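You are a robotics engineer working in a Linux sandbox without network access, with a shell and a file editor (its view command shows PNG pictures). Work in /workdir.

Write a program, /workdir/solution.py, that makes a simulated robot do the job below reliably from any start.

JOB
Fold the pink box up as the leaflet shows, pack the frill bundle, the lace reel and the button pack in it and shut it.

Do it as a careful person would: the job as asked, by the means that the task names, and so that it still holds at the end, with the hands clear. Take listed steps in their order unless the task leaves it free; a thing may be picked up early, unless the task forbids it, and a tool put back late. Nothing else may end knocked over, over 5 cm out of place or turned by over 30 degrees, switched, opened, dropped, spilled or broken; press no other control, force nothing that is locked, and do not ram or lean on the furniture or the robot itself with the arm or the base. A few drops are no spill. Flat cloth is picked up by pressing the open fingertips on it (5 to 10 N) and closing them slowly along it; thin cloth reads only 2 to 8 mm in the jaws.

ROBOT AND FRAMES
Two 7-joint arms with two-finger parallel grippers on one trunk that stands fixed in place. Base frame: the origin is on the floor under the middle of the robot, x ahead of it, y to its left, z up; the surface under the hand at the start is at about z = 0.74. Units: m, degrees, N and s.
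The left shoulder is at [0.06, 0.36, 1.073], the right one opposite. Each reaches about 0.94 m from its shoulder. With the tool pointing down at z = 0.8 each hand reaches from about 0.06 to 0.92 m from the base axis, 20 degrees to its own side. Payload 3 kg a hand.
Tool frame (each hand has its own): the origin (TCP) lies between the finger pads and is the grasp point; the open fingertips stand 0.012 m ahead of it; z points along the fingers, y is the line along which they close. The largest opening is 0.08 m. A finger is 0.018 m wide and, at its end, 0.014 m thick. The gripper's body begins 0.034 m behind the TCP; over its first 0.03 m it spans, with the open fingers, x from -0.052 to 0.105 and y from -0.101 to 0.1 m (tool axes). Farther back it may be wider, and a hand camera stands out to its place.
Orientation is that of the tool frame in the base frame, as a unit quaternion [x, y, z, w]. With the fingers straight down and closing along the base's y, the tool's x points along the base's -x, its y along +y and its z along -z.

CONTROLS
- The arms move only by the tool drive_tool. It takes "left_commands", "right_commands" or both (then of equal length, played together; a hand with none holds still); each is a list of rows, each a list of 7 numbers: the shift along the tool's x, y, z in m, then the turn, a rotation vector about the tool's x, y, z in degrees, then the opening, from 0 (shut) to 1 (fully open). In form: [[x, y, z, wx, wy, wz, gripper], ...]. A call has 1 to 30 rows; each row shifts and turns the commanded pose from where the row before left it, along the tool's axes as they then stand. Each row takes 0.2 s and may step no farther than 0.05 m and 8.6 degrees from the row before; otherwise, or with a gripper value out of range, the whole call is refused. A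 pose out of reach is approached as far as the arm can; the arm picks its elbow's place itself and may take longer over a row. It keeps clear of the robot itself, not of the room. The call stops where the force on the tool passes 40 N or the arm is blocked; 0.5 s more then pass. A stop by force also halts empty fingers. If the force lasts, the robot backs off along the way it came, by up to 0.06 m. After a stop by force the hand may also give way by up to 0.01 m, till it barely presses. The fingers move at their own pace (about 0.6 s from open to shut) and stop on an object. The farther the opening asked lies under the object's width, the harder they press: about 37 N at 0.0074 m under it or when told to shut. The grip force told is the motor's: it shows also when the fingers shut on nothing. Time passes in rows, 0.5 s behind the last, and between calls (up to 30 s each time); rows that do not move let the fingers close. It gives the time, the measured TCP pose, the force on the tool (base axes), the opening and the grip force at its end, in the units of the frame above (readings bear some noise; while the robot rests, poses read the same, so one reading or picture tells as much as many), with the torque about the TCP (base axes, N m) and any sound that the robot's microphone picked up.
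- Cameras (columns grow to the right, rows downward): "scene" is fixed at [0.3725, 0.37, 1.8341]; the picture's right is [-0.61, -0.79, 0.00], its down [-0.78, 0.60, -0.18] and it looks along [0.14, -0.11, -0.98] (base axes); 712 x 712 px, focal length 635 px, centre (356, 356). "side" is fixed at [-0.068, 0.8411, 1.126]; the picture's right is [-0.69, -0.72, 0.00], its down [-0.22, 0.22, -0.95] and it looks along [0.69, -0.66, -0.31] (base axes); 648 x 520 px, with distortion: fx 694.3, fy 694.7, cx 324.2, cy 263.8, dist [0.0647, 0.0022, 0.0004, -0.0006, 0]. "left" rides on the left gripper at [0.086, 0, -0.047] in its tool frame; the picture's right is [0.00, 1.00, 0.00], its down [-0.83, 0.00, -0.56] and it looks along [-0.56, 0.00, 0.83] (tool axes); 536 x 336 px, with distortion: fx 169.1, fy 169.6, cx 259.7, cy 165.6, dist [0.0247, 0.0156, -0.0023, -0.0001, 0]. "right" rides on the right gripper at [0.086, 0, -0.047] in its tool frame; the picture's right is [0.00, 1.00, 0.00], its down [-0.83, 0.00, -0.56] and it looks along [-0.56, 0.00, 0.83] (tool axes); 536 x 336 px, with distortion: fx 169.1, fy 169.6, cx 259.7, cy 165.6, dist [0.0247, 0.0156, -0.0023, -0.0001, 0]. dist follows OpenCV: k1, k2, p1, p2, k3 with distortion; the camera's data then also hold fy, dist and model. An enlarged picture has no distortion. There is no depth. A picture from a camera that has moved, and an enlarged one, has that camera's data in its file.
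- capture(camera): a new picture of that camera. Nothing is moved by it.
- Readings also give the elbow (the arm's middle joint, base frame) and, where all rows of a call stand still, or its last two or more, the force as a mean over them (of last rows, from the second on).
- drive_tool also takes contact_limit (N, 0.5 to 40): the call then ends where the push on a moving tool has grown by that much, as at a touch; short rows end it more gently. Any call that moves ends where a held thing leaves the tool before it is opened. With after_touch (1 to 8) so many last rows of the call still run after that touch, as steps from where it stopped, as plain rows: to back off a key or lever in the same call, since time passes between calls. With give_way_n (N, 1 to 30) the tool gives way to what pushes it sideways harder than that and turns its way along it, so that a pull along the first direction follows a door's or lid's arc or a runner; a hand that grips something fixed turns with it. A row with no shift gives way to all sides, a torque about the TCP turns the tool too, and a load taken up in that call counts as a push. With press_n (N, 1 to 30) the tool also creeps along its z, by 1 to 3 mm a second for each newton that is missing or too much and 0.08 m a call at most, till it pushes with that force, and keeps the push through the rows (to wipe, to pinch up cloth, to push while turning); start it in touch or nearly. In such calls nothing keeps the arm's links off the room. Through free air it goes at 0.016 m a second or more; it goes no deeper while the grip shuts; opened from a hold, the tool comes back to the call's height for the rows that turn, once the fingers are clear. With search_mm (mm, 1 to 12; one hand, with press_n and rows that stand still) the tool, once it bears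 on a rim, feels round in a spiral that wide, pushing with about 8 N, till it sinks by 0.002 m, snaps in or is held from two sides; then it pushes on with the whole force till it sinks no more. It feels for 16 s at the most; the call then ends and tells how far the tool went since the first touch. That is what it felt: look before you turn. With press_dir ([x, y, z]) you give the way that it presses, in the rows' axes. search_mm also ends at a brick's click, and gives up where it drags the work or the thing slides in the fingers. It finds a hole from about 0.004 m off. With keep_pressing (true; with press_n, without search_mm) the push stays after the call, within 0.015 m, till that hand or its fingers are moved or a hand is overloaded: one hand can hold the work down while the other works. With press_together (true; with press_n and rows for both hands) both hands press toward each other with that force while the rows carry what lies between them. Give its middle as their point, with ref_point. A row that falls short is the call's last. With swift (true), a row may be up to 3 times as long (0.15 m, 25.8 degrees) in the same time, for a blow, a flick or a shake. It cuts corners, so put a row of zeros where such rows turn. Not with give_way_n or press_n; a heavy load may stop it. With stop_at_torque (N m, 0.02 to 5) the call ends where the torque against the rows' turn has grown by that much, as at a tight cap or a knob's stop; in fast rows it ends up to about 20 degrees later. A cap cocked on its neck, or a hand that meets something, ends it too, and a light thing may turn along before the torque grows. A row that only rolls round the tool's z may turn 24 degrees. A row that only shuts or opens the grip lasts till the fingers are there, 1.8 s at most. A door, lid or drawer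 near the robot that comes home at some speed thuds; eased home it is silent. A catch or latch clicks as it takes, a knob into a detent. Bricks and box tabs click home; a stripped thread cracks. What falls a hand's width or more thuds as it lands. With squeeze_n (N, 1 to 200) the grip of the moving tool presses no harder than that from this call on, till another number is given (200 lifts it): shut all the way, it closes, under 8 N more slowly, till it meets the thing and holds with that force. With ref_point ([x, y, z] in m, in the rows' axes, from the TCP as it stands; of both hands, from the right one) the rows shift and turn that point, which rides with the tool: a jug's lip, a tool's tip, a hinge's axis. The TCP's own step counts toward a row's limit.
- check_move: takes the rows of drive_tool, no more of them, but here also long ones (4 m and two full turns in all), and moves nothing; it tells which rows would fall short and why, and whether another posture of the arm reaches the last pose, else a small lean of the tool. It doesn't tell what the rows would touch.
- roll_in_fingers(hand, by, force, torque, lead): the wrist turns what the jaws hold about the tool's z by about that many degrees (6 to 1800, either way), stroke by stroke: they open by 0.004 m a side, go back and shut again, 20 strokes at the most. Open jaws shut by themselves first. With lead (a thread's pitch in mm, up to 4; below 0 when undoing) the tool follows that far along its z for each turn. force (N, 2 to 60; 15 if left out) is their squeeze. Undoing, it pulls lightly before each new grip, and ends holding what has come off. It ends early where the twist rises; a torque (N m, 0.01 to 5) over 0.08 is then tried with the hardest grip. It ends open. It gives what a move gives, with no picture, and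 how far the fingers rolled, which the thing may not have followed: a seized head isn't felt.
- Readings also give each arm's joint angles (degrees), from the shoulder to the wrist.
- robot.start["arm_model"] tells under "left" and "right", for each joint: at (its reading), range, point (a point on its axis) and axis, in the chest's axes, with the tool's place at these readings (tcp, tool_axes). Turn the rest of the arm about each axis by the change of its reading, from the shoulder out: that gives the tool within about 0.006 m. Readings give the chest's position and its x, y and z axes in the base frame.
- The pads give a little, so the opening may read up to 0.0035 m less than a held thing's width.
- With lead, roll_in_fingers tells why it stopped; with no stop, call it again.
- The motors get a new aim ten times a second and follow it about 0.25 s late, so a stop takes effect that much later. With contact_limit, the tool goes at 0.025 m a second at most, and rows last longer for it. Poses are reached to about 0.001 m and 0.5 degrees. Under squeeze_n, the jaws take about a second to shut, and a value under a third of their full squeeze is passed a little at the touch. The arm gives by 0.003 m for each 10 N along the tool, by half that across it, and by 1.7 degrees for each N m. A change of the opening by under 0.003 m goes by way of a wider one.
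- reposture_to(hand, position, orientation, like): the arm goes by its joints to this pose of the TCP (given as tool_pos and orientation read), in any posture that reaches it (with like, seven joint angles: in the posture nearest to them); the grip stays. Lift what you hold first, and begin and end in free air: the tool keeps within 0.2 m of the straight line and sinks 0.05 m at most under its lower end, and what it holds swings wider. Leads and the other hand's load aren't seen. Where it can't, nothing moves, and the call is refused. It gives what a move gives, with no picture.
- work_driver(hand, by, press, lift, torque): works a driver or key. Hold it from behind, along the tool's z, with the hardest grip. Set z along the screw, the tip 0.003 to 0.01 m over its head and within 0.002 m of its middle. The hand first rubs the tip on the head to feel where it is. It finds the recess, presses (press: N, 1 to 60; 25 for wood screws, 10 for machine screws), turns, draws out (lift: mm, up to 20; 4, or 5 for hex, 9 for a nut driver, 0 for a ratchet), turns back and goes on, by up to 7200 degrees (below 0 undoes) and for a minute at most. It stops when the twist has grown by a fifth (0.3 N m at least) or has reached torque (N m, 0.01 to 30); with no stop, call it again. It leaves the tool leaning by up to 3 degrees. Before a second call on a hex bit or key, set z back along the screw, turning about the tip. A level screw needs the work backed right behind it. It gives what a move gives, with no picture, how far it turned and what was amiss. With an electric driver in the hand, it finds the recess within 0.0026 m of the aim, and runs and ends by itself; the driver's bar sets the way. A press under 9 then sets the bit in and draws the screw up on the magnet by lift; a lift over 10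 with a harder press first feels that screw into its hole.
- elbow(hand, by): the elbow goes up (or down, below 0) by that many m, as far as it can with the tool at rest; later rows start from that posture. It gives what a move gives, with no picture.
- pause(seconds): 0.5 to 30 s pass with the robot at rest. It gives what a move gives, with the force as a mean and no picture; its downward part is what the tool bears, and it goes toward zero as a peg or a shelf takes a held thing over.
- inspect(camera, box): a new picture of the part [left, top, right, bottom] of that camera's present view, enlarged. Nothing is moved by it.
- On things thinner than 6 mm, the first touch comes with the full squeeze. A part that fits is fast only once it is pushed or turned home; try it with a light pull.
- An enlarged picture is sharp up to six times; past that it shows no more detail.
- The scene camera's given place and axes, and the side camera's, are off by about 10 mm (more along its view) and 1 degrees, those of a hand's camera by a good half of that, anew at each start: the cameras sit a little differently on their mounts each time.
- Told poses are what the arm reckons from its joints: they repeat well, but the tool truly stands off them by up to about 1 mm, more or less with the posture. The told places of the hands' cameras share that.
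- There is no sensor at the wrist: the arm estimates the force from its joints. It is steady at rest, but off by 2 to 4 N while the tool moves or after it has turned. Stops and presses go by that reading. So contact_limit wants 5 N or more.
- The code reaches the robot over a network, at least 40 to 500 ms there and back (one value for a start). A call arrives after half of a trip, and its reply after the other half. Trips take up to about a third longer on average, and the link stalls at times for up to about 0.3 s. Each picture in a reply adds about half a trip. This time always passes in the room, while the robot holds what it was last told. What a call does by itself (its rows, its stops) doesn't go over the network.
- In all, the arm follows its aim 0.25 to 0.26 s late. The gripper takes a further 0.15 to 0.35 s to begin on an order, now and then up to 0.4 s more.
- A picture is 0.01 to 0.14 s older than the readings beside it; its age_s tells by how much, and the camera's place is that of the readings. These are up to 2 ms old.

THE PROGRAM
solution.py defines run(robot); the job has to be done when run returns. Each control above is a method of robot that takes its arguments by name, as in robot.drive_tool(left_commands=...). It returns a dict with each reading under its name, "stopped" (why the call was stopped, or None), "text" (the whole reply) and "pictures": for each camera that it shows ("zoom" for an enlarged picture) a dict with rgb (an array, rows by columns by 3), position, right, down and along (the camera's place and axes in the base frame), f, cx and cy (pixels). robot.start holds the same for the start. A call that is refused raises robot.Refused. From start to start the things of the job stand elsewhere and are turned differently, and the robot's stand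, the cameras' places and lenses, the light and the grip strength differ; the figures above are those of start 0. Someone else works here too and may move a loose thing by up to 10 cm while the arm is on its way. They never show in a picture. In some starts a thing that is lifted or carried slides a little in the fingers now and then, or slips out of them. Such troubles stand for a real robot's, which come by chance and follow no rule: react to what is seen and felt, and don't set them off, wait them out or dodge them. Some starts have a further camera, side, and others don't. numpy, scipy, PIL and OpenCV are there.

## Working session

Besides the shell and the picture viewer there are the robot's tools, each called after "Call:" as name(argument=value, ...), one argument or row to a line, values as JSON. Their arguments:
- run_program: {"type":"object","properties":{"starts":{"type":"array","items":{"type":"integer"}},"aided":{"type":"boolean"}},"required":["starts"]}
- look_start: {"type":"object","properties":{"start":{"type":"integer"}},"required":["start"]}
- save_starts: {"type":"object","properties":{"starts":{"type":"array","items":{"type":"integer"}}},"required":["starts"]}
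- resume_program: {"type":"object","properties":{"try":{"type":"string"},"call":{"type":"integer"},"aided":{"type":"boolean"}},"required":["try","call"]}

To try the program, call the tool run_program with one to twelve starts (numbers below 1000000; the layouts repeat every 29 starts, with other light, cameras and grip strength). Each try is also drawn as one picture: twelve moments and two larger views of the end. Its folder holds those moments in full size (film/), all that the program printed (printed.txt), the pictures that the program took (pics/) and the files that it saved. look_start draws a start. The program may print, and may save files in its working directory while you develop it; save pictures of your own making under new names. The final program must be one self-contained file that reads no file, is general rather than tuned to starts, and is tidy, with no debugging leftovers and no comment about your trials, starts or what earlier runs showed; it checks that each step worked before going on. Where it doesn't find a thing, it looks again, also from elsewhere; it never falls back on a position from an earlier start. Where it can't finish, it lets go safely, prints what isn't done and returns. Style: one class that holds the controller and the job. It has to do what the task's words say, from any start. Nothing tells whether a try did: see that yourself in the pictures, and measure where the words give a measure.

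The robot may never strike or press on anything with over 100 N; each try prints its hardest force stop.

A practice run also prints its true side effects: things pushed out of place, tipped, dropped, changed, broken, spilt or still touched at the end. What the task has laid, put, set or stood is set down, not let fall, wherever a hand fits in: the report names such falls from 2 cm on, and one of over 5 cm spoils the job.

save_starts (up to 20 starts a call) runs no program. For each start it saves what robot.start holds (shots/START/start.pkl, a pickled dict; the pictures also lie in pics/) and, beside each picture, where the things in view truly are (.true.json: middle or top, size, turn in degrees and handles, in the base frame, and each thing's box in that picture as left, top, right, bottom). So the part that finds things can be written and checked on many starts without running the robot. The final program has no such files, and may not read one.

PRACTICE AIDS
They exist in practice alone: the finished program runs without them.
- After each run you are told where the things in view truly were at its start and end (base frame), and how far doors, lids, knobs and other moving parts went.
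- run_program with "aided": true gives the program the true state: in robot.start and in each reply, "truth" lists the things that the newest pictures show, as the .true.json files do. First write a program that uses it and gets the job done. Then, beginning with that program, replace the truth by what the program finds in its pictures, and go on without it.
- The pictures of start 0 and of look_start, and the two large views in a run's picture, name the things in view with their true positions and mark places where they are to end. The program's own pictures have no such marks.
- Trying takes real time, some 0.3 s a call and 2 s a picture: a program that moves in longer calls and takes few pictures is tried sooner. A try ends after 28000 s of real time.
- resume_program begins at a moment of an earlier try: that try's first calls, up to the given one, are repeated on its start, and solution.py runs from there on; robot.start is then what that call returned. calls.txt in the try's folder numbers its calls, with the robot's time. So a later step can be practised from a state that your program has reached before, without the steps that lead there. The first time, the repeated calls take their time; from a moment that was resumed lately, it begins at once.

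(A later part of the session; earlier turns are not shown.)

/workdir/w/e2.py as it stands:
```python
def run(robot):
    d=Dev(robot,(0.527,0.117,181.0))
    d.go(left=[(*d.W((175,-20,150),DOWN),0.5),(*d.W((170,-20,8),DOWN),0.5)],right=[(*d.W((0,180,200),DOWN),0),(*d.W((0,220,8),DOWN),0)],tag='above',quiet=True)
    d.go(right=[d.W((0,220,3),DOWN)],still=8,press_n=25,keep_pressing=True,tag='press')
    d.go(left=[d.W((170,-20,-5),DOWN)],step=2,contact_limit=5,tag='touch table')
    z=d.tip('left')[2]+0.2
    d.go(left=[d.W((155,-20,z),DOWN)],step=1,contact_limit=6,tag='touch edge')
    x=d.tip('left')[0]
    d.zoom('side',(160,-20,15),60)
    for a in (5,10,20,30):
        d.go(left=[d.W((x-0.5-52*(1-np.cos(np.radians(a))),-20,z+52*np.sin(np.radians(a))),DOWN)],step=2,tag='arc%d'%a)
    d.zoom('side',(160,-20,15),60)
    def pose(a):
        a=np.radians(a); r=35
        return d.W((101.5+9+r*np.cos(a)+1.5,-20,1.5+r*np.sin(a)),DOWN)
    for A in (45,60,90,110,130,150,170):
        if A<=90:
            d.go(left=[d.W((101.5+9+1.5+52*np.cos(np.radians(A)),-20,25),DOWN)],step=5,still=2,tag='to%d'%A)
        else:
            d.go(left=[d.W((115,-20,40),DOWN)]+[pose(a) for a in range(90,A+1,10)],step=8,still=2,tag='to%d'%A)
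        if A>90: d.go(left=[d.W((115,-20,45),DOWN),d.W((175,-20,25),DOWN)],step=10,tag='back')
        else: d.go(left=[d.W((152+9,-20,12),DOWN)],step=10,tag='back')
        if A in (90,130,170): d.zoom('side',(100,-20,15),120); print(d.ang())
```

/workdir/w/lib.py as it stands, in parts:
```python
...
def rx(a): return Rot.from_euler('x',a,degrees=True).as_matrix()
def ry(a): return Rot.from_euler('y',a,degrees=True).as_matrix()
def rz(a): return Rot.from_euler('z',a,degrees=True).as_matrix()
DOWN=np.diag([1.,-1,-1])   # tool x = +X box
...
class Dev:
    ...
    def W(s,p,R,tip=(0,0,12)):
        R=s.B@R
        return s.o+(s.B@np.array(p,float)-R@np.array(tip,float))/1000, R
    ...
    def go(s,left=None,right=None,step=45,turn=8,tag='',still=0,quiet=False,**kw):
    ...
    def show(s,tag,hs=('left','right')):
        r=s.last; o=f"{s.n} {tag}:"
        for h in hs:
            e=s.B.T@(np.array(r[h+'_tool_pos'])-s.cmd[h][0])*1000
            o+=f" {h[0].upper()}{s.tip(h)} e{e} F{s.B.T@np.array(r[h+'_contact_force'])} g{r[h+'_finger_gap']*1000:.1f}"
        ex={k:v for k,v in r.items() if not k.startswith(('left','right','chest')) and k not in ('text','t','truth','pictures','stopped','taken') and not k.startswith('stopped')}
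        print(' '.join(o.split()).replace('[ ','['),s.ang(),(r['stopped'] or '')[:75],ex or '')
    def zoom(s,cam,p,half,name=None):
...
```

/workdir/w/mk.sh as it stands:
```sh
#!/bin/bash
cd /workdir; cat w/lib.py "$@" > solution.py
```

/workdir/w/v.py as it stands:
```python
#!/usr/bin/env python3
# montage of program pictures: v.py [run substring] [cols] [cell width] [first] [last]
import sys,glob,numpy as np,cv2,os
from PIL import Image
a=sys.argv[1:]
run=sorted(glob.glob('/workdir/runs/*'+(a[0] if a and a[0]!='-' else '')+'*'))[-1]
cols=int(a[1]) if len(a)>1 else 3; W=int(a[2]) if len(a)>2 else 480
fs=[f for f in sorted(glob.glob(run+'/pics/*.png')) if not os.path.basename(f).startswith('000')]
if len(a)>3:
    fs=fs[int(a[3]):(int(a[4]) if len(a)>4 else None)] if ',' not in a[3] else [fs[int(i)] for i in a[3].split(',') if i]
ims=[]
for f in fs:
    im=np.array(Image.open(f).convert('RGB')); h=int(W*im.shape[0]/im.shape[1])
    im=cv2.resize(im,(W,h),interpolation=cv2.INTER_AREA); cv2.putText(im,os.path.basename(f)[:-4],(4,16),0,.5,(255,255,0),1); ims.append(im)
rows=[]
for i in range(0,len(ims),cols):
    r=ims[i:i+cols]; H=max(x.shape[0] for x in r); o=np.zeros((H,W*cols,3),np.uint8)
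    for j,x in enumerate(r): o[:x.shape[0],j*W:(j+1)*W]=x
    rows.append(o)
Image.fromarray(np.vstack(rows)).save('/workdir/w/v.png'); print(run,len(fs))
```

Call:
run_program(
  starts=[12],
  aided=true,
)

```text
start 12: the program ran to its end; ended at 61 s after 27 calls; force stops 1, the hardest at 40 N; side effects: box lid is still touched; picture: runs/005_start12/film.png
truly, at the start (base frame, m): pink box middle [0.527, 0.117, 0.741], turned -179.0 degrees; frill bundle middle [0.369, 0.333, 0.75], turned -104.0 degrees; pink box inside top [0.527, 0.115, 0.743], turned -179.0 degrees; lace reel middle [0.513, -0.315, 0.75], turned 19.0 degrees; button pack middle [0.411, -0.267, 0.75], turned -13.0 degrees; pink box lid flap middle [0.533, -0.193, 0.741], turned to 0.0 degrees (shut 90.0, open 0.0); pink box inner wall middle [0.524, 0.284, 0.741], turned to -0.0 degrees (shut 90.0, open 0.0); pink box wall top middle [0.524, 0.255, 0.741], turned to -0.0 degrees (shut 90.0, open 0.0); pink box front wall middle [0.525, 0.225, 0.741], turned to -0.0 degrees (shut 90.0, open 0.0); pink box lid middle [0.531, -0.094, 0.741], turned to 0.0 degrees (shut 90.0, open 0.0); pink box left lid wing middle [0.649, -0.095, 0.741], turned to 0.0 degrees (shut 90.0, open 0.0); pink box right front ear middle [0.397, 0.222, 0.741], turned to -0.0 degrees (shut 90.0, open 0.0); pink box left front ear middle [0.653, 0.227, 0.741], turned to -0.0 degrees (shut 90.0, open 0.0); pink box right lid wing middle [0.414, -0.1, 0.741], turned to 0.0 degrees (shut 90.0, open 0.0); pink box back wall middle [0.529, 0.009, 0.741], turned to -0.0 degrees (shut 90.0, open 0.0); pink box left back ear middle [0.657, 0.012, 0.741], turned to 0.0 degrees (shut 90.0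, open 0.0)
truly, at the end (base frame, m): pink box middle [0.536, 0.117, 0.742], turned -179.0 degrees; frill bundle middle [0.369, 0.333, 0.75], turned -104.0 degrees; pink box inside top [0.536, 0.115, 0.743], turned -179.0 degrees; lace reel middle [0.513, -0.315, 0.75], turned 19.0 degrees; button pack middle [0.411, -0.267, 0.75], turned -13.0 degrees; pink box lid middle [0.539, -0.095, 0.741], turned to 0.0 degrees (shut 90.0, open 0.0); pink box right side middle [0.408, 0.115, 0.742], turned to 0.0 degrees (shut 90.0, open 0.0); pink box lid flap middle [0.54, -0.193, 0.742], turned to 0.2 degrees (shut 90.0, open 0.0); pink box right lid wing middle [0.422, -0.099, 0.742], turned to 0.2 degrees (shut 90.0, open 0.0); pink box right front ear middle [0.407, 0.222, 0.742], turned to 0.0 degrees (shut 90.0, open 0.0); pink box back wall middle [0.538, 0.008, 0.742], turned to -0.0 degrees (shut 90.0, open 0.0); pink box left lid wing middle [0.657, -0.096, 0.742], turned to 0.1 degrees (shut 90.0, open 0.0); pink box right back ear middle [0.41, 0.007, 0.742], turned to 0.0 degrees (shut 90.0, open 0.0); pink box left back ear middle [0.666, 0.011, 0.742], turned to -0.0 degrees (shut 90.0, open 0.0); pink box front wall middle [0.535, 0.225, 0.742], turned to 0.0 degrees (shut 90.0, open 0.0); pink box wall top middle [0.534, 0.255, 0.742], turned to -0.0 degrees (shut 90.0, open 0.0)
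truly, parts that move: pink box lid flap turns from 90 (shut) to 0 (open) degrees: 0 at the start, 0 to 0.2 on the way, 0.2 at the end; pink box inner wall turns from 90 (shut) to 0 (open) degrees: -0 at the start, -0 to -0 on the way, -0 at the end; pink box wall top turns from 90 (shut) to 0 (open) degrees: -0 at the start, -0 to -0 on the way, -0 at the end; pink box front wall turns from 90 (shut) to 0 (open) degrees: -0 at the start, -0 to -0 on the way, 0 at the end; pink box lid turns from 90 (shut) to 0 (open) degrees: 0 at the start, 0 to 0 on the way, 0 at the end; pink box left lid wing turns from 90 (shut) to 0 (open) degrees: 0 at the start, 0 to 0.2 on the way, 0.1 at the end; pink box right front ear turns from 90 (shut) to 0 (open) degrees: -0 at the start, -0 to -0 on the way, 0 at the end; pink box left front ear turns from 90 (shut) to 0 (open) degrees: -0 at the start, -0 to -0 on the way, -0 at the end
far': '1, the hardest at 40 N'}
6 arc5: L[155.8 -19.7 4.7] e[0.8 0.3 -0.4] F[-1.9 0. -0.5] g40.0  |box -8,1,2 y-180 t0  {'stops so far': '1, the hardest at 40 N'}
7 arc10: L[155. -20.5 9.5] e[0.6 -0.5 -0.1] F[-0.7 -0.4 -0.1] g40.0  |box -8,1,2 y-180 t0  {'stops so far': '1, the hardest at 40 N'}
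8 arc20: L[152.3 -20.6 17.9] e[0.2 -0.7 -0.5] F[-1.7 0.6 -0.7] g40.0  |box -8,1,2 y-180 t0  {'stops so far': '1, the hardest at 40 N'}
9 arc30: L[148. -19.9 26.1] e[-0.2 0.1 -0.5] F[-2.3 0.5 -0.4] g40.0  |box -8,1,2 y-180 t0  {'stops so far': '1, the hardest at 40 N'}
11 to45: L[149.2 -20.1 25.4] e[0.4 -0.1 0.4] F[-2. 1.1 0.5] g40.0  |box -8,1,2 y-180 t0  {'stops so far': '1, the hardest at 40 N'}
12 back: L[161.4 -20.1 11.5] e[0.4 -0.1 -0.5] F[-2.2 0.7 0.4] g40.0  |box -8,1,2 y-180 t0  {'stops so far': '1, the hardest at 40 N'}
13 to60: L[138.7 -20.3 24.9] e[0.7 -0.3 -0.1] F[-1.5 -0.6 0.6] g40.0  |box -8,1,2 y-180 t0  {'stops so far': '1, the hardest at 40 N'}
14 back: L[161.1 -20.3 12. ] e[0.2 -0.3 0. ] F[-4. 0.5 1.4] g40.0  |box -8,1,2 y-180 t0  {'stops so far': '1, the hardest at 40 N'}
15 to90: L[111.9 -20.3 25.6] e[-0.1 -0.4 0.6] F[-0.7 0.1 1.4] g40.0  |box -8,1,2 y-180 t0  {'stops so far': '1, the hardest at 40 N'}
16 back: L[161.1 -20.7 12.1] e[0.2 -0.7 0.1] F[-2.8 0.1 1.1] g40.0  |box -8,1,2 y-179 t0  {'stops so far': '1, the hardest at 40 N'}
 |box -8,1,2 y-179 t0
18 to110: L[99.8 -20.5 34.8] e[-0.3 -0.5 0.4] F[0.2 1.7 1.2] g40.0  |box -8,1,1 y-179 t0  {'stops so far': '1, the hardest at 40 N'}
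19 back: L[175.1 -20.4 24.4] e[0.2 -0.5 -0.6] F[-1.3 -0.1 0.2] g40.0  |box -8,1,2 y-179 t0  {'stops so far': '1, the hardest at 40 N'}
20 to130: L[89.9 -20.3 28.2] e[0.4 -0.4 -0.1] F[-2. -1.4 1.7] g40.0  |box -8,1,2 y-179 t0  {'stops so far': '1, the hardest at 40 N'}
21 back: L[175.3 -20.4 24.6] e[0.4 -0.5 -0.4] F[-1.7 0.7 2. ] g40.0  |box -8,1,2 y-179 t0  {'stops so far': '1, the hardest at 40 N'}
 |box -8,1,2 y-179 t0
23 to150: L[82.6 -20. 19.5] e[0.9 -0. 0.5] F[-0.6 1.1 0.5] g40.0  |box -9,1,2 y-179 t0  {'stops so far': '1, the hardest at 40 N'}
24 back: L[176.4 -20.4 24.8] e[1.5 -0.4 -0.2] F[-1.6 1.6 1.4] g40.0  |box -9,1,2 y-179 t0  {'stops so far': '1, the hardest at 40 N'}
25 to170: L[78.4 -20.4 7.4] e[0.8 -0.5 -0.2] F[-1.8 0.9 -0.2] g40.0  |box -9,0,2 y-179 t0  {'stops so far': '1, the hardest at 40 N'}
26 back: L[175.6 -20.2 24.5] e[0.7 -0.3 -0.5] F[-2. 2.1 1.2] g40.0  |box -9,0,2 y-179 t0  {'stops so far': '1, the hardest at 40 N'}
 |box -9,0,2 y-179 t0
```

```bash
cd /workdir; head -5 runs/005*/printed.txt; w/v.py - 2 560 0 2; sed -i "s/not k.startswith('stopped')/not k.startswith('stop')/" w/lib.py
```

```text
2 press: R[0.2 220.3 3.4] e[0. 0. 0.] F[0.8 1.2 0.5] g0.0  |box 0,0,2 y-179 t0 stopped in row 2 (right hand): the force on the tool passed its limit at 40 {'stops so far': '1, the hardest at 40 N'}
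3 touch table: L[170.1 -20.1 0.4] e[0. 0. 0.] F[0.1 -0.3 0.2] g40.0  |box 0,0,2 y-179 t0 stopped in row 6 (left hand): the force on the tool changed by as much as w {'stops so far': '1, the hardest at 40 N'}
4 touch edge: L[155.7 -19.9 0.4] e[0.7 0.1 -0.2] F[-1.3 -0.3 -1.1] g40.0  |box -7,1,2 y-180 t0  {'stops so far': '1, the hardest at 40 N'}
6 arc5: L[155.8 -19.7 4.7] e[0.8 0.3 -0.4] F[-1.9 0. -0.5] g40.0  |box -8,1,2 y-180 t0  {'stops so far': '1, the hardest at 40 N'}
7 arc10: L[155. -20.5 9.5] e[0.6 -0.5 -0.1] F[-0.7 -0.4 -0.1] g40.0  |box -8,1,2 y-180 t0  {'stops so far': '1, the hardest at 40 N'}
/workdir/runs/005_start12 2
```

View /workdir/w/v.png

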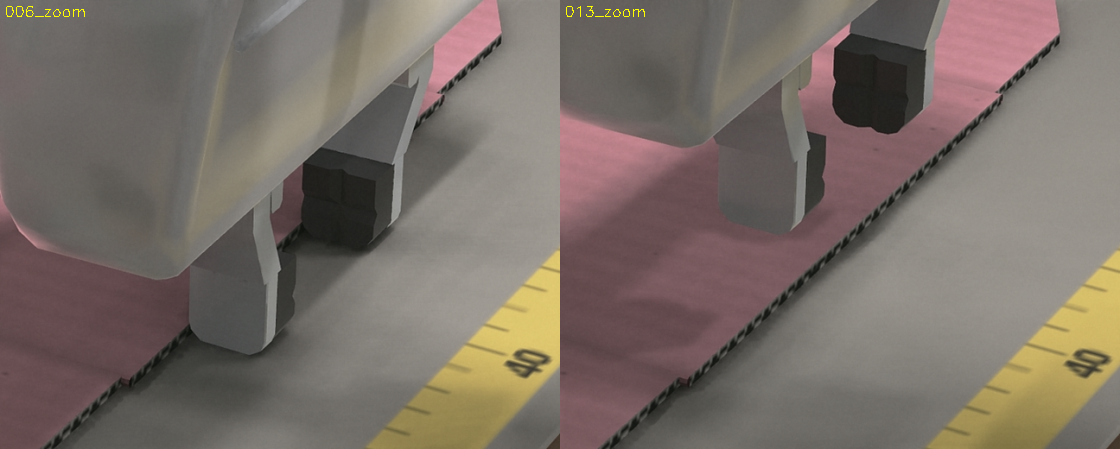

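```bash
cd /workdir; sed -i "s/    d.go(right=\[d.W((0,220,3),DOWN)\],still=8,press_n=25,keep_pressing=True,tag='press')/    d.go(right=[d.W((0,220,-3),DOWN)],step=2,contact_limit=6,quiet=True); d.go(right=[d.cmd['right']],still=6,press_n=22,keep_pressing=True,tag='press')/" w/e2.py; w/mk.sh w/e2.py
```

```text
(no output)
```

Call:
run_program(
  starts=[12],
  aided=true,
)

```text
start 12: the program ran to its end; ended at 63 s after 28 calls; force stops 0; side effects: box lid is still touched; picture: runs/006_start12/film.png
truly, at the start (base frame, m): pink box middle [0.527, 0.117, 0.741], turned -179.0 degrees; frill bundle middle [0.369, 0.333, 0.75], turned -104.0 degrees; pink box inside top [0.527, 0.115, 0.743], turned -179.0 degrees; lace reel middle [0.513, -0.315, 0.75], turned 19.0 degrees; button pack middle [0.411, -0.267, 0.75], turned -13.0 degrees; pink box lid flap middle [0.533, -0.193, 0.741], turned to 0.0 degrees (shut 90.0, open 0.0); pink box inner wall middle [0.524, 0.284, 0.741], turned to -0.0 degrees (shut 90.0, open 0.0); pink box wall top middle [0.524, 0.255, 0.741], turned to -0.0 degrees (shut 90.0, open 0.0); pink box front wall middle [0.525, 0.225, 0.741], turned to -0.0 degrees (shut 90.0, open 0.0); pink box lid middle [0.531, -0.094, 0.741], turned to 0.0 degrees (shut 90.0, open 0.0); pink box left lid wing middle [0.649, -0.095, 0.741], turned to 0.0 degrees (shut 90.0, open 0.0); pink box right front ear middle [0.397, 0.222, 0.741], turned to -0.0 degrees (shut 90.0, open 0.0); pink box left front ear middle [0.653, 0.227, 0.741], turned to -0.0 degrees (shut 90.0, open 0.0); pink box right lid wing middle [0.414, -0.1, 0.741], turned to 0.0 degrees (shut 90.0, open 0.0); pink box back wall middle [0.529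, 0.009, 0.741], turned to -0.0 degrees (shut 90.0, open 0.0); pink box left back ear middle [0.657, 0.012, 0.741], turned to 0.0 degrees (shut 90.0, open 0.0)
truly, at the end (base frame, m): pink box middle [0.529, 0.118, 0.741], turned -179.0 degrees; frill bundle middle [0.369, 0.333, 0.75], turned -104.0 degrees; pink box inside top [0.529, 0.116, 0.743], turned -179.0 degrees; lace reel middle [0.513, -0.315, 0.75], turned 19.0 degrees; button pack middle [0.411, -0.267, 0.75], turned -13.0 degrees; pink box lid middle [0.533, -0.093, 0.741], turned to 0.0 degrees (shut 90.0, open 0.0); pink box right side middle [0.401, 0.115, 0.742], turned to 0.3 degrees (shut 90.0, open 0.0); pink box lid flap middle [0.535, -0.192, 0.741], turned to 0.1 degrees (shut 90.0, open 0.0); pink box right front ear middle [0.399, 0.223, 0.742], turned to 0.0 degrees (shut 90.0, open 0.0); pink box back wall middle [0.531, 0.01, 0.741], turned to -0.0 degrees (shut 90.0, open 0.0); pink box right lid wing middle [0.415, -0.099, 0.741], turned to 0.1 degrees (shut 90.0, open 0.0); pink box left lid wing middle [0.65, -0.095, 0.741], turned to 0.1 degrees (shut 90.0, open 0.0); pink box right back ear middle [0.403, 0.008, 0.742], turned to 0.0 degrees (shut 90.0, open 0.0); pink box left back ear middle [0.659, 0.013, 0.742], turned to 0.0 degrees (shut 90.0, open 0.0); pink box front wall middle [0.527, 0.226, 0.742], turned to -0.0 degrees (shut 90.0, open 0.0); pink box wall top middle [0.526, 0.256, 0.741], turned to -0.0 degrees (shut 90.0, open 0.0)
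truly, parts that move: pink box lid flap turns from 90 (shut) to 0 (open) degrees: 0 at the start, 0 to 0.1 on the way, 0.1 at the end; pink box inner wall turns from 90 (shut) to 0 (open) degrees: -0 at the start, -0 to -0 on the way, 0 at the end; pink box wall top turns from 90 (shut) to 0 (open) degrees: -0 at the start, -0 to -0 on the way, -0 at the end; pink box front wall turns from 90 (shut) to 0 (open) degrees: -0 at the start, -0 to -0 on the way, -0 at the end; pink box lid turns from 90 (shut) to 0 (open) degrees: 0 at the start, 0 to 0 on the way, 0 at the end; pink box left lid wing turns from 90 (shut) to 0 (open) degrees: 0 at the start, 0 to 0.1 on the way, 0.1 at the end; pink box right front ear turns from 90 (shut) to 0 (open) degrees: -0 at the start, -0 to -0 on the way, 0 at the end; pink box left front ear turns from 90 (shut) to 0 (open) degrees: -0 at the start, -0 to -0 on the way, -0 at the end
3 press: R[-0.2 220. 3.1] e[0. 0. 0.] F[8.4 3.7 23.2] g0.0  |box 0,0,1 y-179 t0  
4 touch table: L[170.1 -20.2 0.4] e[0. 0. 0.] F[-2.4 -0.7 0.5] g40.0  |box 0,0,1 y-179 t0 stopped in row 6 (left hand): the force on the tool changed by as much as w 
5 touch edge: L[162.1 -20.1 0.7] e[0. 0. 0.] F[1.8 0.3 1.2] g40.0  |box -1,-1,1 y-179 t0 stopped in row 12 (left hand): the force on the tool changed by as much as  
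7 arc5: L[161.1 -20.2 5.3] e[-0.3 -0.2 0.2] F[3.1 1.1 0.1] g40.0  |box -1,-1,2 y-179 t0  
8 arc10: L[160.6 -20.6 9.1] e[-0.2 -0.6 -0.5] F[1.8 0.7 -1.3] g40.0  |box -1,-1,2 y-179 t0  
9 arc20: L[158.6 -20.2 17.9] e[0.2 -0.3 -0.5] F[1.1 1.2 -0.8] g40.0  |box -1,-1,2 y-179 t0  
10 arc30: L[154.8 -20. 26.4] e[0.1 -0. -0.2] F[1.7 1.3 1.8] g40.0  |box -1,-1,2 y-179 t0  
12 to45: L[148.1 -20.7 24.8] e[-0.6 -0.7 -0.2] F[2.6 0.3 1.9] g40.0  |box -1,-1,2 y-179 t0  
13 back: L[160.7 -20.1 12. ] e[-0.2 -0.1 0. ] F[0.3 0.2 0.5] g40.0  |box -1,-1,1 y-179 t0  
14 to60: L[138. -20. 24.8] e[0.1 -0. -0.2] F[0.6 1. 1.4] g40.0  |box -1,-1,1 y-179 t0  
15 back: L[161.8 -20.1 11.9] e[0.9 -0.1 -0.1] F[0.7 1.2 1.8] g40.0  |box -2,-1,1 y-179 t0  
16 to90: L[111.2 -20.4 25.7] e[-0.7 -0.4 0.7] F[1.6 0.3 0.5] g40.0  |box -2,-1,1 y-179 t0  
17 back: L[161.1 -19.9 12.2] e[0.2 0.1 0.2] F[1.2 1.6 0.4] g40.0  |box -2,-1,1 y-179 t0  
 |box -2,-1,1 y-179 t0
19 to110: L[99.5 -20.6 34.1] e[-0.5 -0.6 -0.3] F[1.2 0.9 1.3] g40.0  |box -2,-1,1 y-179 t0  
20 back: L[174.8 -20.1 24.9] e[-0.1 -0.2 -0.1] F[0.9 0.8 1. ] g40.0  |box -2,-1,1 y-179 t0  
21 to130: L[89.3 -20.2 28. ] e[-0.1 -0.3 -0.3] F[1.4 0.3 1.9] g40.0  |box -2,-1,1 y-179 t0  
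22 back: L[174.6 -20.2 25.4] e[-0.4 -0.2 0.4] F[0.1 1. 0.4] g40.0  |box -2,-1,2 y-179 t0  
 |box -2,-1,2 y-179 t0
24 to150: L[81.9 -19.9 18.5] e[0.2 0.1 -0.5] F[2.2 1.6 0.7] g40.0  |box -2,-1,2 y-179 t0  
25 back: L[175.3 -20.3 24.7] e[0.3 -0.4 -0.3] F[0.8 0.3 1.4] g40.0  |box -2,-1,1 y-179 t0  
26 to170: L[78.1 -20.6 7. ] e[0.5 -0.6 -0.6] F[1.1 2.6 1.7] g40.0  |box -2,-1,1 y-179 t0  
27 back: L[174.7 -20.1 24.5] e[-0.3 -0.2 -0.5] F[0. 1.3 0.9] g40.0  |box -2,-1,1 y-179 t0  
 |box -2,-1,1 y-179 t0
```

```bash
cd /workdir; python3 - <<'E'
s=open('w/e2.py').read()
s=s.replace("press_n=22","press_n=28")
s=s.replace("""    d.zoom('side',(160,-20,15),60)
    for a in (5,10,20,30):
        d.go(left=[d.W((x-0.5-52""","""    for k in (1,2,3,4):
        d.go(left=[d.W((x-k,-20,z),DOWN)],still=2,tag='pre'); d.show('r',['right'])
    for a in (3,6,10,20,30):
        d.go(left=[d.W((x-4*(1-a/40)-52""")
s=s.replace("    def pose(a):","    if d.T['pink box right side']['now']<10: return\n    def pose(a):")
open('w/e2.py','w').write(s)
E
w/mk.sh w/e2.py
```

```text
(no output)
```

Call:
run_program(
  starts=[12],
  aided=true,
)

```text
start 12: the program ran to its end; ended at 25 s after 15 calls; force stops 0; side effects: box lid is still touched; picture: runs/007_start12/film.png
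truly, at the start (base frame, m): pink box middle [0.527, 0.117, 0.741], turned -179.0 degrees; frill bundle middle [0.369, 0.333, 0.75], turned -104.0 degrees; pink box inside top [0.527, 0.115, 0.743], turned -179.0 degrees; lace reel middle [0.513, -0.315, 0.75], turned 19.0 degrees; button pack middle [0.411, -0.267, 0.75], turned -13.0 degrees; pink box lid flap middle [0.533, -0.193, 0.741], turned to 0.0 degrees (shut 90.0, open 0.0); pink box inner wall middle [0.524, 0.284, 0.741], turned to -0.0 degrees (shut 90.0, open 0.0); pink box wall top middle [0.524, 0.255, 0.741], turned to -0.0 degrees (shut 90.0, open 0.0); pink box front wall middle [0.525, 0.225, 0.741], turned to -0.0 degrees (shut 90.0, open 0.0); pink box lid middle [0.531, -0.094, 0.741], turned to 0.0 degrees (shut 90.0, open 0.0); pink box left lid wing middle [0.649, -0.095, 0.741], turned to 0.0 degrees (shut 90.0, open 0.0); pink box right front ear middle [0.397, 0.222, 0.741], turned to -0.0 degrees (shut 90.0, open 0.0); pink box left front ear middle [0.653, 0.227, 0.741], turned to -0.0 degrees (shut 90.0, open 0.0); pink box right lid wing middle [0.414, -0.1, 0.741], turned to 0.0 degrees (shut 90.0, open 0.0); pink box back wall middle [0.529, 0.009, 0.741], turned to -0.0 degrees (shut 90.0, open 0.0); pink box left back ear middle [0.657, 0.012, 0.741], turned to 0.0 degrees (shut 90.0, open 0.0)
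truly, at the end (base frame, m): pink box middle [0.528, 0.117, 0.742], turned -179.0 degrees; frill bundle middle [0.369, 0.333, 0.75], turned -104.0 degrees; pink box inside top [0.528, 0.116, 0.743], turned -179.0 degrees; lace reel middle [0.513, -0.315, 0.75], turned 19.0 degrees; button pack middle [0.411, -0.267, 0.75], turned -13.0 degrees; pink box lid middle [0.532, -0.094, 0.741], turned to 0.0 degrees (shut 90.0, open 0.0); pink box right side middle [0.399, 0.115, 0.741], turned to 0.0 degrees (shut 90.0, open 0.0); pink box lid flap middle [0.534, -0.192, 0.741], turned to 0.1 degrees (shut 90.0, open 0.0); pink box right front ear middle [0.397, 0.222, 0.742], turned to 0.0 degrees (shut 90.0, open 0.0); pink box back wall middle [0.53, 0.009, 0.741], turned to -0.0 degrees (shut 90.0, open 0.0); pink box right lid wing middle [0.415, -0.1, 0.741], turned to 0.1 degrees (shut 90.0, open 0.0); pink box left lid wing middle [0.649, -0.095, 0.741], turned to 0.1 degrees (shut 90.0, open 0.0); pink box right back ear middle [0.402, 0.007, 0.741], turned to 0.0 degrees (shut 90.0, open 0.0); pink box left back ear middle [0.658, 0.013, 0.742], turned to -0.0 degrees (shut 90.0, open 0.0); pink box front wall middle [0.525, 0.226, 0.742], turned to 0.0 degrees (shut 90.0, open 0.0); pink box wall top middle [0.525, 0.256, 0.742], turned to -0.0 degrees (shut 90.0, open 0.0)
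truly, parts that move: pink box lid flap turns from 90 (shut) to 0 (open) degrees: 0 at the start, 0 to 0.1 on the way, 0.1 at the end; pink box inner wall turns from 90 (shut) to 0 (open) degrees: -0 at the start, -0 to -0 on the way, -0 at the end; pink box wall top turns from 90 (shut) to 0 (open) degrees: -0 at the start, -0 to -0 on the way, -0 at the end; pink box front wall turns from 90 (shut) to 0 (open) degrees: -0 at the start, -0 to -0 on the way, 0 at the end; pink box lid turns from 90 (shut) to 0 (open) degrees: 0 at the start, 0 to 0 on the way, 0 at the end; pink box left lid wing turns from 90 (shut) to 0 (open) degrees: 0 at the start, 0 to 0.1 on the way, 0.1 at the end; pink box right front ear turns from 90 (shut) to 0 (open) degrees: -0 at the start, -0 to -0 on the way, 0 at the end; pink box left front ear turns from 90 (shut) to 0 (open) degrees: -0 at the start, -0 to -0 on the way, -0 at the end
3 press: R[-0.2 219.9 3. ] e[0. 0. 0.] F[10.2 4.3 27.9] g0.0  |box 0,0,1 y-179 t0  
4 touch table: L[170.2 -20.3 0.5] e[0. 0. 0.] F[-2.1 -0.8 0.4] g40.0  |box 0,0,2 y-179 t0 stopped in row 6 (left hand): the force on the tool changed by as much as w 
5 touch edge: L[167.2 -19.8 0.4] e[0. 0. 0.] F[0.4 0.2 1.2] g40.0  |box 0,0,2 y-179 t0 stopped in row 5 (left hand): the force on the tool changed by as much as w 
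6 pre: L[166.7 -19.7 0.6] e[0.5 0.3 -0.1] F[1.4 0.2 0.7] g40.0  |box 0,0,2 y-179 t0  
6 r: R[-0.5 219.8 2.7] e[-0.3 -0.1 -0.3] F[9.8 5.9 27.6] g0.0  |box 0,0,2 y-179 t0  
7 pre: L[165.5 -20.2 0.9] e[0.4 -0.2 0.2] F[2. -0.5 0.4] g40.0  |box 0,0,2 y-179 t0  
7 r: R[-0.5 219.8 2.7] e[-0.3 -0.1 -0.3] F[9.2 6. 27.4] g0.0  |box 0,0,2 y-179 t0  
8 pre: L[164.6 -20. 0.8] e[0.4 0. 0.1] F[2. 0.7 0.3] g40.0  |box 0,0,1 y-179 t0  
8 r: R[-0.5 219.8 2.7] e[-0.3 -0.1 -0.3] F[9.4 6.2 27.5] g0.0  |box 0,0,1 y-179 t0  
9 pre: L[163.5 -20.3 0.5] e[0.4 -0.3 -0.2] F[1.2 1.3 0.7] g40.0  |box 0,0,2 y-179 t0  
9 r: R[-0.6 219.8 2.7] e[-0.4 -0.1 -0.3] F[8.4 5.5 26.6] g0.0  |box 0,0,2 y-179 t0  
10 arc3: L[163.4 -20.1 3.2] e[0.1 -0.2 -0.2] F[1.1 1.5 0. ] g40.0  |box 0,0,2 y-179 t0  
11 arc6: L[163.9 -20.3 6.5] e[0.5 -0.4 0.4] F[0.9 1.7 1.3] g40.0  |box 0,0,2 y-179 t0  
12 arc10: L[163.2 -20.2 10.1] e[-0.1 -0.3 0.4] F[0.3 1.7 1.2] g40.0  |box -1,0,2 y-179 t0  
13 arc20: L[161.8 -20.2 18.8] e[-0.1 -0.2 0.3] F[1. 0.9 1.1] g40.0  |box -1,0,2 y-179 t0  
14 arc30: L[158.9 -20.7 27.5] e[-0.2 -0.7 0.8] F[1.9 1.3 0.5] g40.0  |box -1,0,2 y-179 t0
```

```bash
cd /workdir; cat > w/e3.py <<'E'
def run(robot):
    d=Dev(robot,(0.527,0.117,181.0))
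    d.go(left=[(*d.W((175,-20,150),DOWN),0.5),(*d.W((170,-20,8),DOWN),0.5)],right=[(*d.W((0,180,200),DOWN),0),(*d.W((0,220,8),DOWN),0)],tag='above',quiet=True)
    d.go(right=[d.W((0,220,-3),DOWN)],step=2,contact_limit=6,quiet=True); d.go(right=[d.cmd['right']],still=6,press_n=28,keep_pressing=True,tag='press')
    d.zoom('side',(160,-20,15),60)
    for pre in (2,4,6):
        c=d.B.T@(np.array(d.T['pink box']['centre'])-d.o)*1000
        x=162.5+c[0]; z=0.6
        d.go(left=[d.W((x+5,-20,8),DOWN)],quiet=True)
        d.go(left=[d.W((x+5,-20,z),DOWN),d.W((x-pre,-20,z),DOWN)],step=2,still=2,tag='pre%d'%pre); d.show('r',['right'])
        for a in (3,6,12,20,30):
            d.go(left=[d.W((x-pre*(1-a/40)-52*(1-np.cos(np.radians(a))),-20,z+52*np.sin(np.radians(a))),DOWN)],step=2,tag='arc%d'%a)
        if d.T['pink box right side']['now']>10: break
    d.zoom('side',(160,-20,15),60)
E
w/mk.sh w/e3.py
```

```text
(no output)
```

Call:
run_program(
  starts=[12],
  aided=true,
)

```text
start 12: the program ran to its end; ended at 44 s after 26 calls; force stops 1, the hardest at 40 N; side effects: box lid is still touched; picture: runs/008_start12/film.png
truly, at the start (base frame, m): pink box middle [0.527, 0.117, 0.741], turned -179.0 degrees; frill bundle middle [0.369, 0.333, 0.75], turned -104.0 degrees; pink box inside top [0.527, 0.115, 0.743], turned -179.0 degrees; lace reel middle [0.513, -0.315, 0.75], turned 19.0 degrees; button pack middle [0.411, -0.267, 0.75], turned -13.0 degrees; pink box lid flap middle [0.533, -0.193, 0.741], turned to 0.0 degrees (shut 90.0, open 0.0); pink box inner wall middle [0.524, 0.284, 0.741], turned to -0.0 degrees (shut 90.0, open 0.0); pink box wall top middle [0.524, 0.255, 0.741], turned to -0.0 degrees (shut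 90.0, open 0.0); pink box front wall middle [0.525, 0.225, 0.741], turned to -0.0 degrees (shut 90.0, open 0.0); pink box lid middle [0.531, -0.094, 0.741], turned to 0.0 degrees (shut 90.0, open 0.0); pink box left lid wing middle [0.649, -0.095, 0.741], turned to 0.0 degrees (shut 90.0, open 0.0); pink box right front ear middle [0.397, 0.222, 0.741], turned to -0.0 degrees (shut 90.0, open 0.0); pink box left front ear middle [0.653, 0.227, 0.741], turned to -0.0 degrees (shut 90.0, open 0.0); pink box right lid wing middle [0.414, -0.1, 0.741], turned to 0.0 degrees (shut 90.0, open 0.0); pink box back wall middle [0.529, 0.009, 0.741], turned to -0.0 degrees (shut 90.0, open 0.0); pink box left back ear middle [0.657, 0.012, 0.741], turned to 0.0 degrees (shut 90.0, open 0.0)
truly, at the end (base frame, m): pink box middle [0.542, 0.116, 0.741], turned 179.0 degrees; frill bundle middle [0.369, 0.333, 0.75], turned -104.0 degrees; pink box inside top [0.542, 0.115, 0.743], turned 179.0 degrees; lace reel middle [0.513, -0.315, 0.75], turned 19.0 degrees; button pack middle [0.411, -0.267, 0.75], turned -13.0 degrees; pink box lid middle [0.538, -0.095, 0.741], turned to 0.0 degrees (shut 90.0, open 0.0); pink box right side middle [0.413, 0.118, 0.742], turned to 0.1 degrees (shut 90.0, open 0.0); pink box lid flap middle [0.536, -0.193, 0.742], turned to 0.1 degrees (shut 90.0, open 0.0); pink box right front ear middle [0.415, 0.226, 0.742], turned to 0.0 degrees (shut 90.0, open 0.0); pink box back wall middle [0.54, 0.008, 0.741], turned to -0.0 degrees (shut 90.0, open 0.0); pink box right lid wing middle [0.42, -0.096, 0.742], turned to 0.1 degrees (shut 90.0, open 0.0); pink box left lid wing middle [0.655, -0.1, 0.742], turned to 0.1 degrees (shut 90.0,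 open 0.0); pink box right back ear middle [0.412, 0.011, 0.742], turned to 0.0 degrees (shut 90.0, open 0.0); pink box left back ear middle [0.668, 0.007, 0.742], turned to 0.1 degrees (shut 90.0, open 0.0); pink box front wall middle [0.543, 0.225, 0.742], turned to 0.0 degrees (shut 90.0, open 0.0); pink box wall top middle [0.544, 0.254, 0.742], turned to -0.0 degrees (shut 90.0, open 0.0)
truly, parts that move: pink box lid flap turns from 90 (shut) to 0 (open) degrees: 0 at the start, 0 to 0.1 on the way, 0.1 at the end; pink box inner wall turns from 90 (shut) to 0 (open) degrees: -0 at the start, -0 to -0 on the way, -0 at the end; pink box wall top turns from 90 (shut) to 0 (open) degrees: -0 at the start, -0 to -0 on the way, -0 at the end; pink box front wall turns from 90 (shut) to 0 (open) degrees: -0 at the start, -0.1 to -0 on the way, 0 at the end; pink box lid turns from 90 (shut) to 0 (open) degrees: 0 at the start, 0 to 0.5 on the way, 0 at the end; pink box left lid wing turns from 90 (shut) to 0 (open) degrees: 0 at the start, 0 to 0.1 on the way, 0.1 at the end; pink box right front ear turns from 90 (shut) to 0 (open) degrees: -0 at the start, -0 to -0 on the way, 0 at the end; pink box left front ear turns from 90 (shut) to 0 (open) degrees: -0 at the start, -0 to -0 on the way, -0 at the end
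3 press: R[-0.3 220.1 3. ] e[0. 0. 0.] F[10.4 4.6 29.7] g0.0  |box 0,0,2 y-179 t0  
6 pre2: L[161.7 -20.5 0.8] e[1.2 -0.5 0.2] F[2.5 -1.4 -0.8] g40.0  |box -2,-1,1 y-179 t0  
6 r: R[-1.2 219.8 2.8] e[-0.9 -0.3 -0.2] F[7.7 5.4 26.7] g0.0  |box -2,-1,1 y-179 t0  
7 arc3: L[161.4 -20.7 3.2] e[0.8 -0.7 -0.1] F[3.3 -1.6 -0.6] g40.0 Rs=1 lid=0 |box -2,-1,3 y-179 t1  
8 arc6: L[160.6 -20.2 6.1] e[0.2 -0.2 0.1] F[2.8 -1.5 -0.9] g40.0 Rs=1 |box -2,-1,2 y-179 t0  
9 arc12: L[160.3 -20.2 11.5] e[0.4 -0.2 0.1] F[2.5 -0.4 -0.9] g40.0 Rs=1 |box -2,-1,2 y-179 t0  
10 arc20: L[158.5 -20.3 18.2] e[0.2 -0.4 -0.2] F[0.3 0.3 -0.9] g40.0 Rs=1 |box -2,-1,2 y-179 t0  
11 arc30: L[155.4 -20.2 26.9] e[0.4 -0.2 0.3] F[1.1 -0.6 -0.7] g40.0 Rs=1 |box -2,-1,2 y-179 t0  
13 pre4: L[159.4 -21.1 0.4] e[0. 0. 0.] F[1.3 -1.9 1.7] g40.0 Rs=0 |box -5,-1,2 y-179 t0 stopped in row 11 (left hand): the force on the tool passed its limit at 40 
13 r: R[-2.2 219.2 3.4] e[-1.9 -0.9 0.4] F[-1.2 -0.7 1.9] g0.0 Rs=0 |box -5,-1,2 y-179 t0 stopped in row 11 (left hand): the force on the tool passed its limit at 40 
14 arc3: L[156.2 -19.5 3.3] e[-0.5 0.6 -0. ] F[1.7 -1.1 -0.9] g40.0 Rs=0 |box -7,-1,2 y-180 t0  
15 arc6: L[156.3 -19.8 5.5] e[-0.5 0.3 -0.5] F[0.8 -0.6 -0.5] g40.0 Rs=0 |box -7,-1,2 y-180 t0  
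16 arc12: L[156.4 -19.6 11.3] e[-0.2 0.5 -0.1] F[-0. -1.3 -0.1] g40.0 Rs=0 |box -7,-1,2 y-180 t0  
17 arc20: L[155.1 -19.6 18.2] e[-0.3 0.4 -0.2] F[0.6 -1.5 0.2] g40.0 Rs=0 |box -7,-1,2 y-180 t0  
18 arc30: L[151.7 -19. 25.9] e[-0.8 1. -0.7] F[0.1 -1.4 -0.6] g40.0 Rs=0 |box -7,-1,2 y-180 t0  
20 pre6: L[148.8 -19.3 0.6] e[-0.7 0.7 0. ] F[1.9 -0.3 0.6] g39.8  |box -15,1,1 y179 t0  
20 r: R[-2.5 219.4 3.4] e[-2.2 -0.7 0.4] F[-0.1 -0.3 1.9] g0.0  |box -15,1,1 y179 t0  
21 arc3: L[149.2 -19.3 2.6] e[-0.7 0.7 -0.7] F[0.7 -0.6 -0.2] g40.0  |box -15,1,1 y179 t0  
22 arc6: L[149.1 -19.3 5.6] e[-1. 0.7 -0.4] F[-0.1 -0.5 0.2] g40.0  |box -15,1,1 y179 t0  
23 arc12: L[149.5 -19.3 10.7] e[-0.7 0.7 -0.7] F[0.1 -1.4 -1. ] g40.0  |box -15,1,1 y179 t0  
24 arc20: L[149.3 -19.3 17.7] e[-0.1 0.7 -0.7] F[-0.7 -1.8 0.2] g40.0  |box -15,1,1 y179 t0  
25 arc30: L[145.8 -19.3 25.9] e[-1.2 0.8 -0.7] F[-0.1 -1.7 0.2] g40.0  |box -15,1,1 y179 t0
```

```bash
cd /workdir; cat > w/e3.py <<'E'
def run(robot):
    d=Dev(robot,(0.527,0.117,181.0))
    RR=rz(60)@DOWN@rx(0); RR=rx(-20)@ry(-10)@rz(170)@DOWN
    RL=DOWN
    d.go(left=[(*d.W((175,-20,150),RL),0.5),(*d.W((170,-20,8),RL),0.5)],right=[(*d.W((0,220,200),rz(85)@DOWN),0),(*d.W((0,150,150),RR),0)],tag='above')
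    RR=ry(-15)@rz(180)@DOWN
    d.go(right=[d.W((-10,-10,100),RR),d.W((-10,-10,12),RR)],tag='r')
    d.go(right=[d.W((-10,-10,-3),RR)],step=2,contact_limit=6,quiet=True); d.go(right=[d.cmd['right']],still=6,press_n=20,keep_pressing=True,tag='press')
    d.zoom('side',(100,-20,100),250)
    for pre in (2,4,6):
        c=d.B.T@(np.array(d.T['pink box']['centre'])-d.o)*1000
        x=162.5+c[0]; z=0.8
        d.go(left=[d.W((x+5,-20,8),DOWN)],quiet=True)
        d.go(left=[d.W((x+5,-20,z),DOWN),d.W((x-pre,-20,z),DOWN)],step=2,still=2,tag='pre%d'%pre); d.show('r',['right'])
        for a in (3,6,12,20,30):
            d.go(left=[d.W((x-pre*(1-a/40)-52*(1-np.cos(np.radians(a))),-20,z+52*np.sin(np.radians(a))),DOWN)],step=2,tag='arc%d'%a)
        if d.T['pink box right side']['now']>10: break
    d.zoom('side',(160,-20,15),60)
E
w/mk.sh w/e3.py
```

```text
(no output)
```

Call:
run_program(
  starts=[12],
  aided=true,
)

```text
start 12: the program ran to its end; ended at 48 s after 27 calls; force stops 1, the hardest at 40 N; side effects: box is still touched; picture: runs/009_start12/film.png
truly, at the start (base frame, m): pink box middle [0.527, 0.117, 0.741], turned -179.0 degrees; frill bundle middle [0.369, 0.333, 0.75], turned -104.0 degrees; pink box inside top [0.527, 0.115, 0.743], turned -179.0 degrees; lace reel middle [0.513, -0.315, 0.75], turned 19.0 degrees; button pack middle [0.411, -0.267, 0.75], turned -13.0 degrees; pink box lid flap middle [0.533, -0.193, 0.741], turned to 0.0 degrees (shut 90.0, open 0.0); pink box inner wall middle [0.524, 0.284, 0.741], turned to -0.0 degrees (shut 90.0, open 0.0); pink box wall top middle [0.524, 0.255, 0.741], turned to -0.0 degrees (shut 90.0, open 0.0); pink box front wall middle [0.525, 0.225, 0.741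], turned to -0.0 degrees (shut 90.0, open 0.0); pink box lid middle [0.531, -0.094, 0.741], turned to 0.0 degrees (shut 90.0, open 0.0); pink box left lid wing middle [0.649, -0.095, 0.741], turned to 0.0 degrees (shut 90.0, open 0.0); pink box right front ear middle [0.397, 0.222, 0.741], turned to -0.0 degrees (shut 90.0, open 0.0); pink box left front ear middle [0.653, 0.227, 0.741], turned to -0.0 degrees (shut 90.0, open 0.0); pink box right lid wing middle [0.414, -0.1, 0.741], turned to 0.0 degrees (shut 90.0, open 0.0); pink box back wall middle [0.529, 0.009, 0.741], turned to -0.0 degrees (shut 90.0, open 0.0); pink box left back ear middle [0.657, 0.012, 0.741], turned to 0.0 degrees (shut 90.0, open 0.0)
truly, at the end (base frame, m): pink box middle [0.536, 0.118, 0.741], turned -180.0 degrees; frill bundle middle [0.369, 0.333, 0.75], turned -104.0 degrees; pink box inside top [0.536, 0.117, 0.743], turned -180.0 degrees; lace reel middle [0.513, -0.315, 0.75], turned 19.0 degrees; button pack middle [0.411, -0.267, 0.75], turned -13.0 degrees; pink box right side middle [0.407, 0.117, 0.742], turned to 1.4 degrees (shut 90.0, open 0.0); pink box front wall middle [0.535, 0.227, 0.742], turned to 0.0 degrees (shut 90.0, open 0.0); pink box right front ear middle [0.407, 0.225, 0.742], turned to 0.0 degrees (shut 90.0, open 0.0); pink box back wall middle [0.536, 0.01, 0.741], turned to 0.0 degrees (shut 90.0, open 0.0); pink box left side middle [0.664, 0.119, 0.742], turned to 0.0 degrees (shut 90.0, open 0.0); pink box wall top middle [0.535, 0.256, 0.742], turned to -0.0 degrees (shut 90.0, open 0.0); pink box right back ear middle [0.408, 0.01, 0.742], turned to 0.0 degrees (shut 90.0, open 0.0); pink box left front ear middle [0.663, 0.227, 0.742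], turned to 0.0 degrees (shut 90.0, open 0.0); pink box inner wall middle [0.534, 0.286, 0.742], turned to -0.0 degrees (shut 90.0, open 0.0); pink box left back ear middle [0.664, 0.012, 0.742], turned to 0.0 degrees (shut 90.0, open 0.0); pink box lid middle [0.537, -0.093, 0.741], turned to -0.0 degrees (shut 90.0, open 0.0)
truly, parts that move: pink box lid flap turns from 90 (shut) to 0 (open) degrees: 0 at the start, 0 to 0 on the way, 0 at the end; pink box inner wall turns from 90 (shut) to 0 (open) degrees: -0 at the start, -0 to -0 on the way, -0 at the end; pink box wall top turns from 90 (shut) to 0 (open) degrees: -0 at the start, -0 to -0 on the way, -0 at the end; pink box front wall turns from 90 (shut) to 0 (open) degrees: -0 at the start, -0 to -0 on the way, 0 at the end; pink box lid turns from 90 (shut) to 0 (open) degrees: 0 at the start, 0 to 0 on the way, -0 at the end; pink box left lid wing turns from 90 (shut) to 0 (open) degrees: 0 at the start, 0 to 0 on the way, 0 at the end; pink box right front ear turns from 90 (shut) to 0 (open) degrees: -0 at the start, -0 to -0 on the way, 0 at the end; pink box left front ear turns from 90 (shut) to 0 (open) degrees: -0 at the start, -0 to -0 on the way, 0 at the end
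1 above: L[169.6 -20.1 7.8] e[-0.4 -0.2 -0.2] F[1.5 -1.2 -0.2] g40.0 R[0.1 150.2 150.1] e[0.1 0.2 0.1] F[-3.5 6.8 2.3] g0.0  |box 0,0,1 y-179 t0  
2 r: R[-9.7 -10.5 11.7] e[0.2 -0.5 -0.3] F[-3.6 6.5 0.7] g0.0  |box 0,0,1 y-179 t0  
4 press: R[-10.4 -10.1 5.1] e[0. 0. 0.] F[3.4 6.2 22.1] g0.0  |box 0,0,1 y-179 t0  
7 pre2: L[162.9 -20.1 1. ] e[2.4 -0. 0.2] F[7.5 -0.4 0. ] g40.0  |box 0,0,1 y-179 t0  
7 r: R[-10.5 -10.2 5.1] e[-0.1 -0.1 0. ] F[1.9 6.1 21.2] g0.0  |box 0,0,1 y-179 t0  
8 arc3: L[162.3 -20.5 2.6] e[1.7 -0.5 -0.9] F[4.1 -0.5 -2.9] g40.0 Rs=2 |box -1,-1,1 y-179 t0  
9 arc6: L[162.2 -20.5 5.3] e[1.7 -0.5 -0.9] F[5.2 -0.4 -2.7] g40.0 Rs=4 |box -1,-1,1 y-179 t0  
10 arc12: L[160. -20. 11.6] e[0. 0. -0.] F[0.7 0.6 -0.5] g40.0 Rs=1 |box -1,-1,1 y-179 t0  
11 arc20: L[158.1 -20.2 18.4] e[-0.2 -0.3 -0.2] F[1.2 -0.9 0. ] g40.0 Rs=1 |box -1,-1,1 y-179 t0  
12 arc30: L[155.2 -20.4 26.4] e[0.2 -0.4 -0.4] F[-0.2 -0.8 0.2] g40.0 Rs=1 |box -1,-1,1 y-179 t0  
14 pre4: L[161.9 -20.4 0.4] e[4.4 -0.4 -0.4] F[10.2 -0.5 4. ] g40.0  |box -1,-1,1 y-179 t0  
14 r: R[-11.5 -11.2 5.2] e[-1.1 -1. 0.1] F[-0.3 3.6 20.1] g0.0  |box -1,-1,1 y-179 t0  
15 arc3: L[161.2 -20.5 1.9] e[3.5 -0.5 -1.6] F[9.1 -1.5 -0.1] g40.0 Rs=2 |box -2,-1,1 y-179 t0  
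16 arc6: L[161.2 -20.3 4.7] e[3.4 -0.3 -1.5] F[8. -1.9 -0.5] g40.0 Rs=5 |box -2,-1,1 y-179 t0  
17 arc12: L[160.3 -20.6 9.7] e[2.7 -0.6 -1.9] F[8. -1. -2.2] g40.0 Rs=10 |box -2,-1,1 y-179 t0  
18 arc20: L[155.6 -20. 18.1] e[-0.8 -0. -0.5] F[1.6 -0.6 0.2] g40.0  |box -2,-1,1 y-179 t0  
19 arc30: L[152.6 -19.6 25.8] e[-0.9 0.3 -1. ] F[1. -0.7 -0.1] g40.0  |box -2,-1,1 y-179 t0  
21 pre6: L[163.3 -20. 0.6] e[0. 0. 0.] F[-0. -1.4 -0.5] g40.0  |box -2,-1,1 y-179 t0 stopped in row 7 (left hand): the force on the tool passed its limit at 40  
21 r: R[-11.7 -11.4 5.4] e[-1.3 -1.3 0.3] F[0.5 -0.6 -0.3] g0.0  |box -2,-1,1 y-179 t0 stopped in row 7 (left hand): the force on the tool passed its limit at 40  
22 arc3: L[154.6 -19.7 3. ] e[-0.3 0.3 -0.5] F[1.8 -1.7 0.4] g40.0  |box -8,-1,1 y-180 t0  
23 arc6: L[154.2 -20.5 6.1] e[-0.8 -0.5 -0.1] F[-0.3 -2.3 -0.2] g40.0 Rs=1 |box -8,-1,1 y-180 t0  
24 arc12: L[154.9 -20. 11.2] e[-0.3 -0. -0.4] F[-0.5 -0.5 -0.3] g40.0 Rs=1 |box -8,-1,1 y-180 t0  
25 arc20: L[153.5 -19.6 18. ] e[-0.9 0.4 -0.6] F[-0.2 0.3 -0.9] g40.0 Rs=1 |box -8,-1,1 y-180 t0  
26 arc30: L[151.5 -20.5 26.3] e[-0.5 -0.5 -0.5] F[-0.1 -0.3 -1.7] g40.0 Rs=1 |box -9,-1,1 y-180 t0
```

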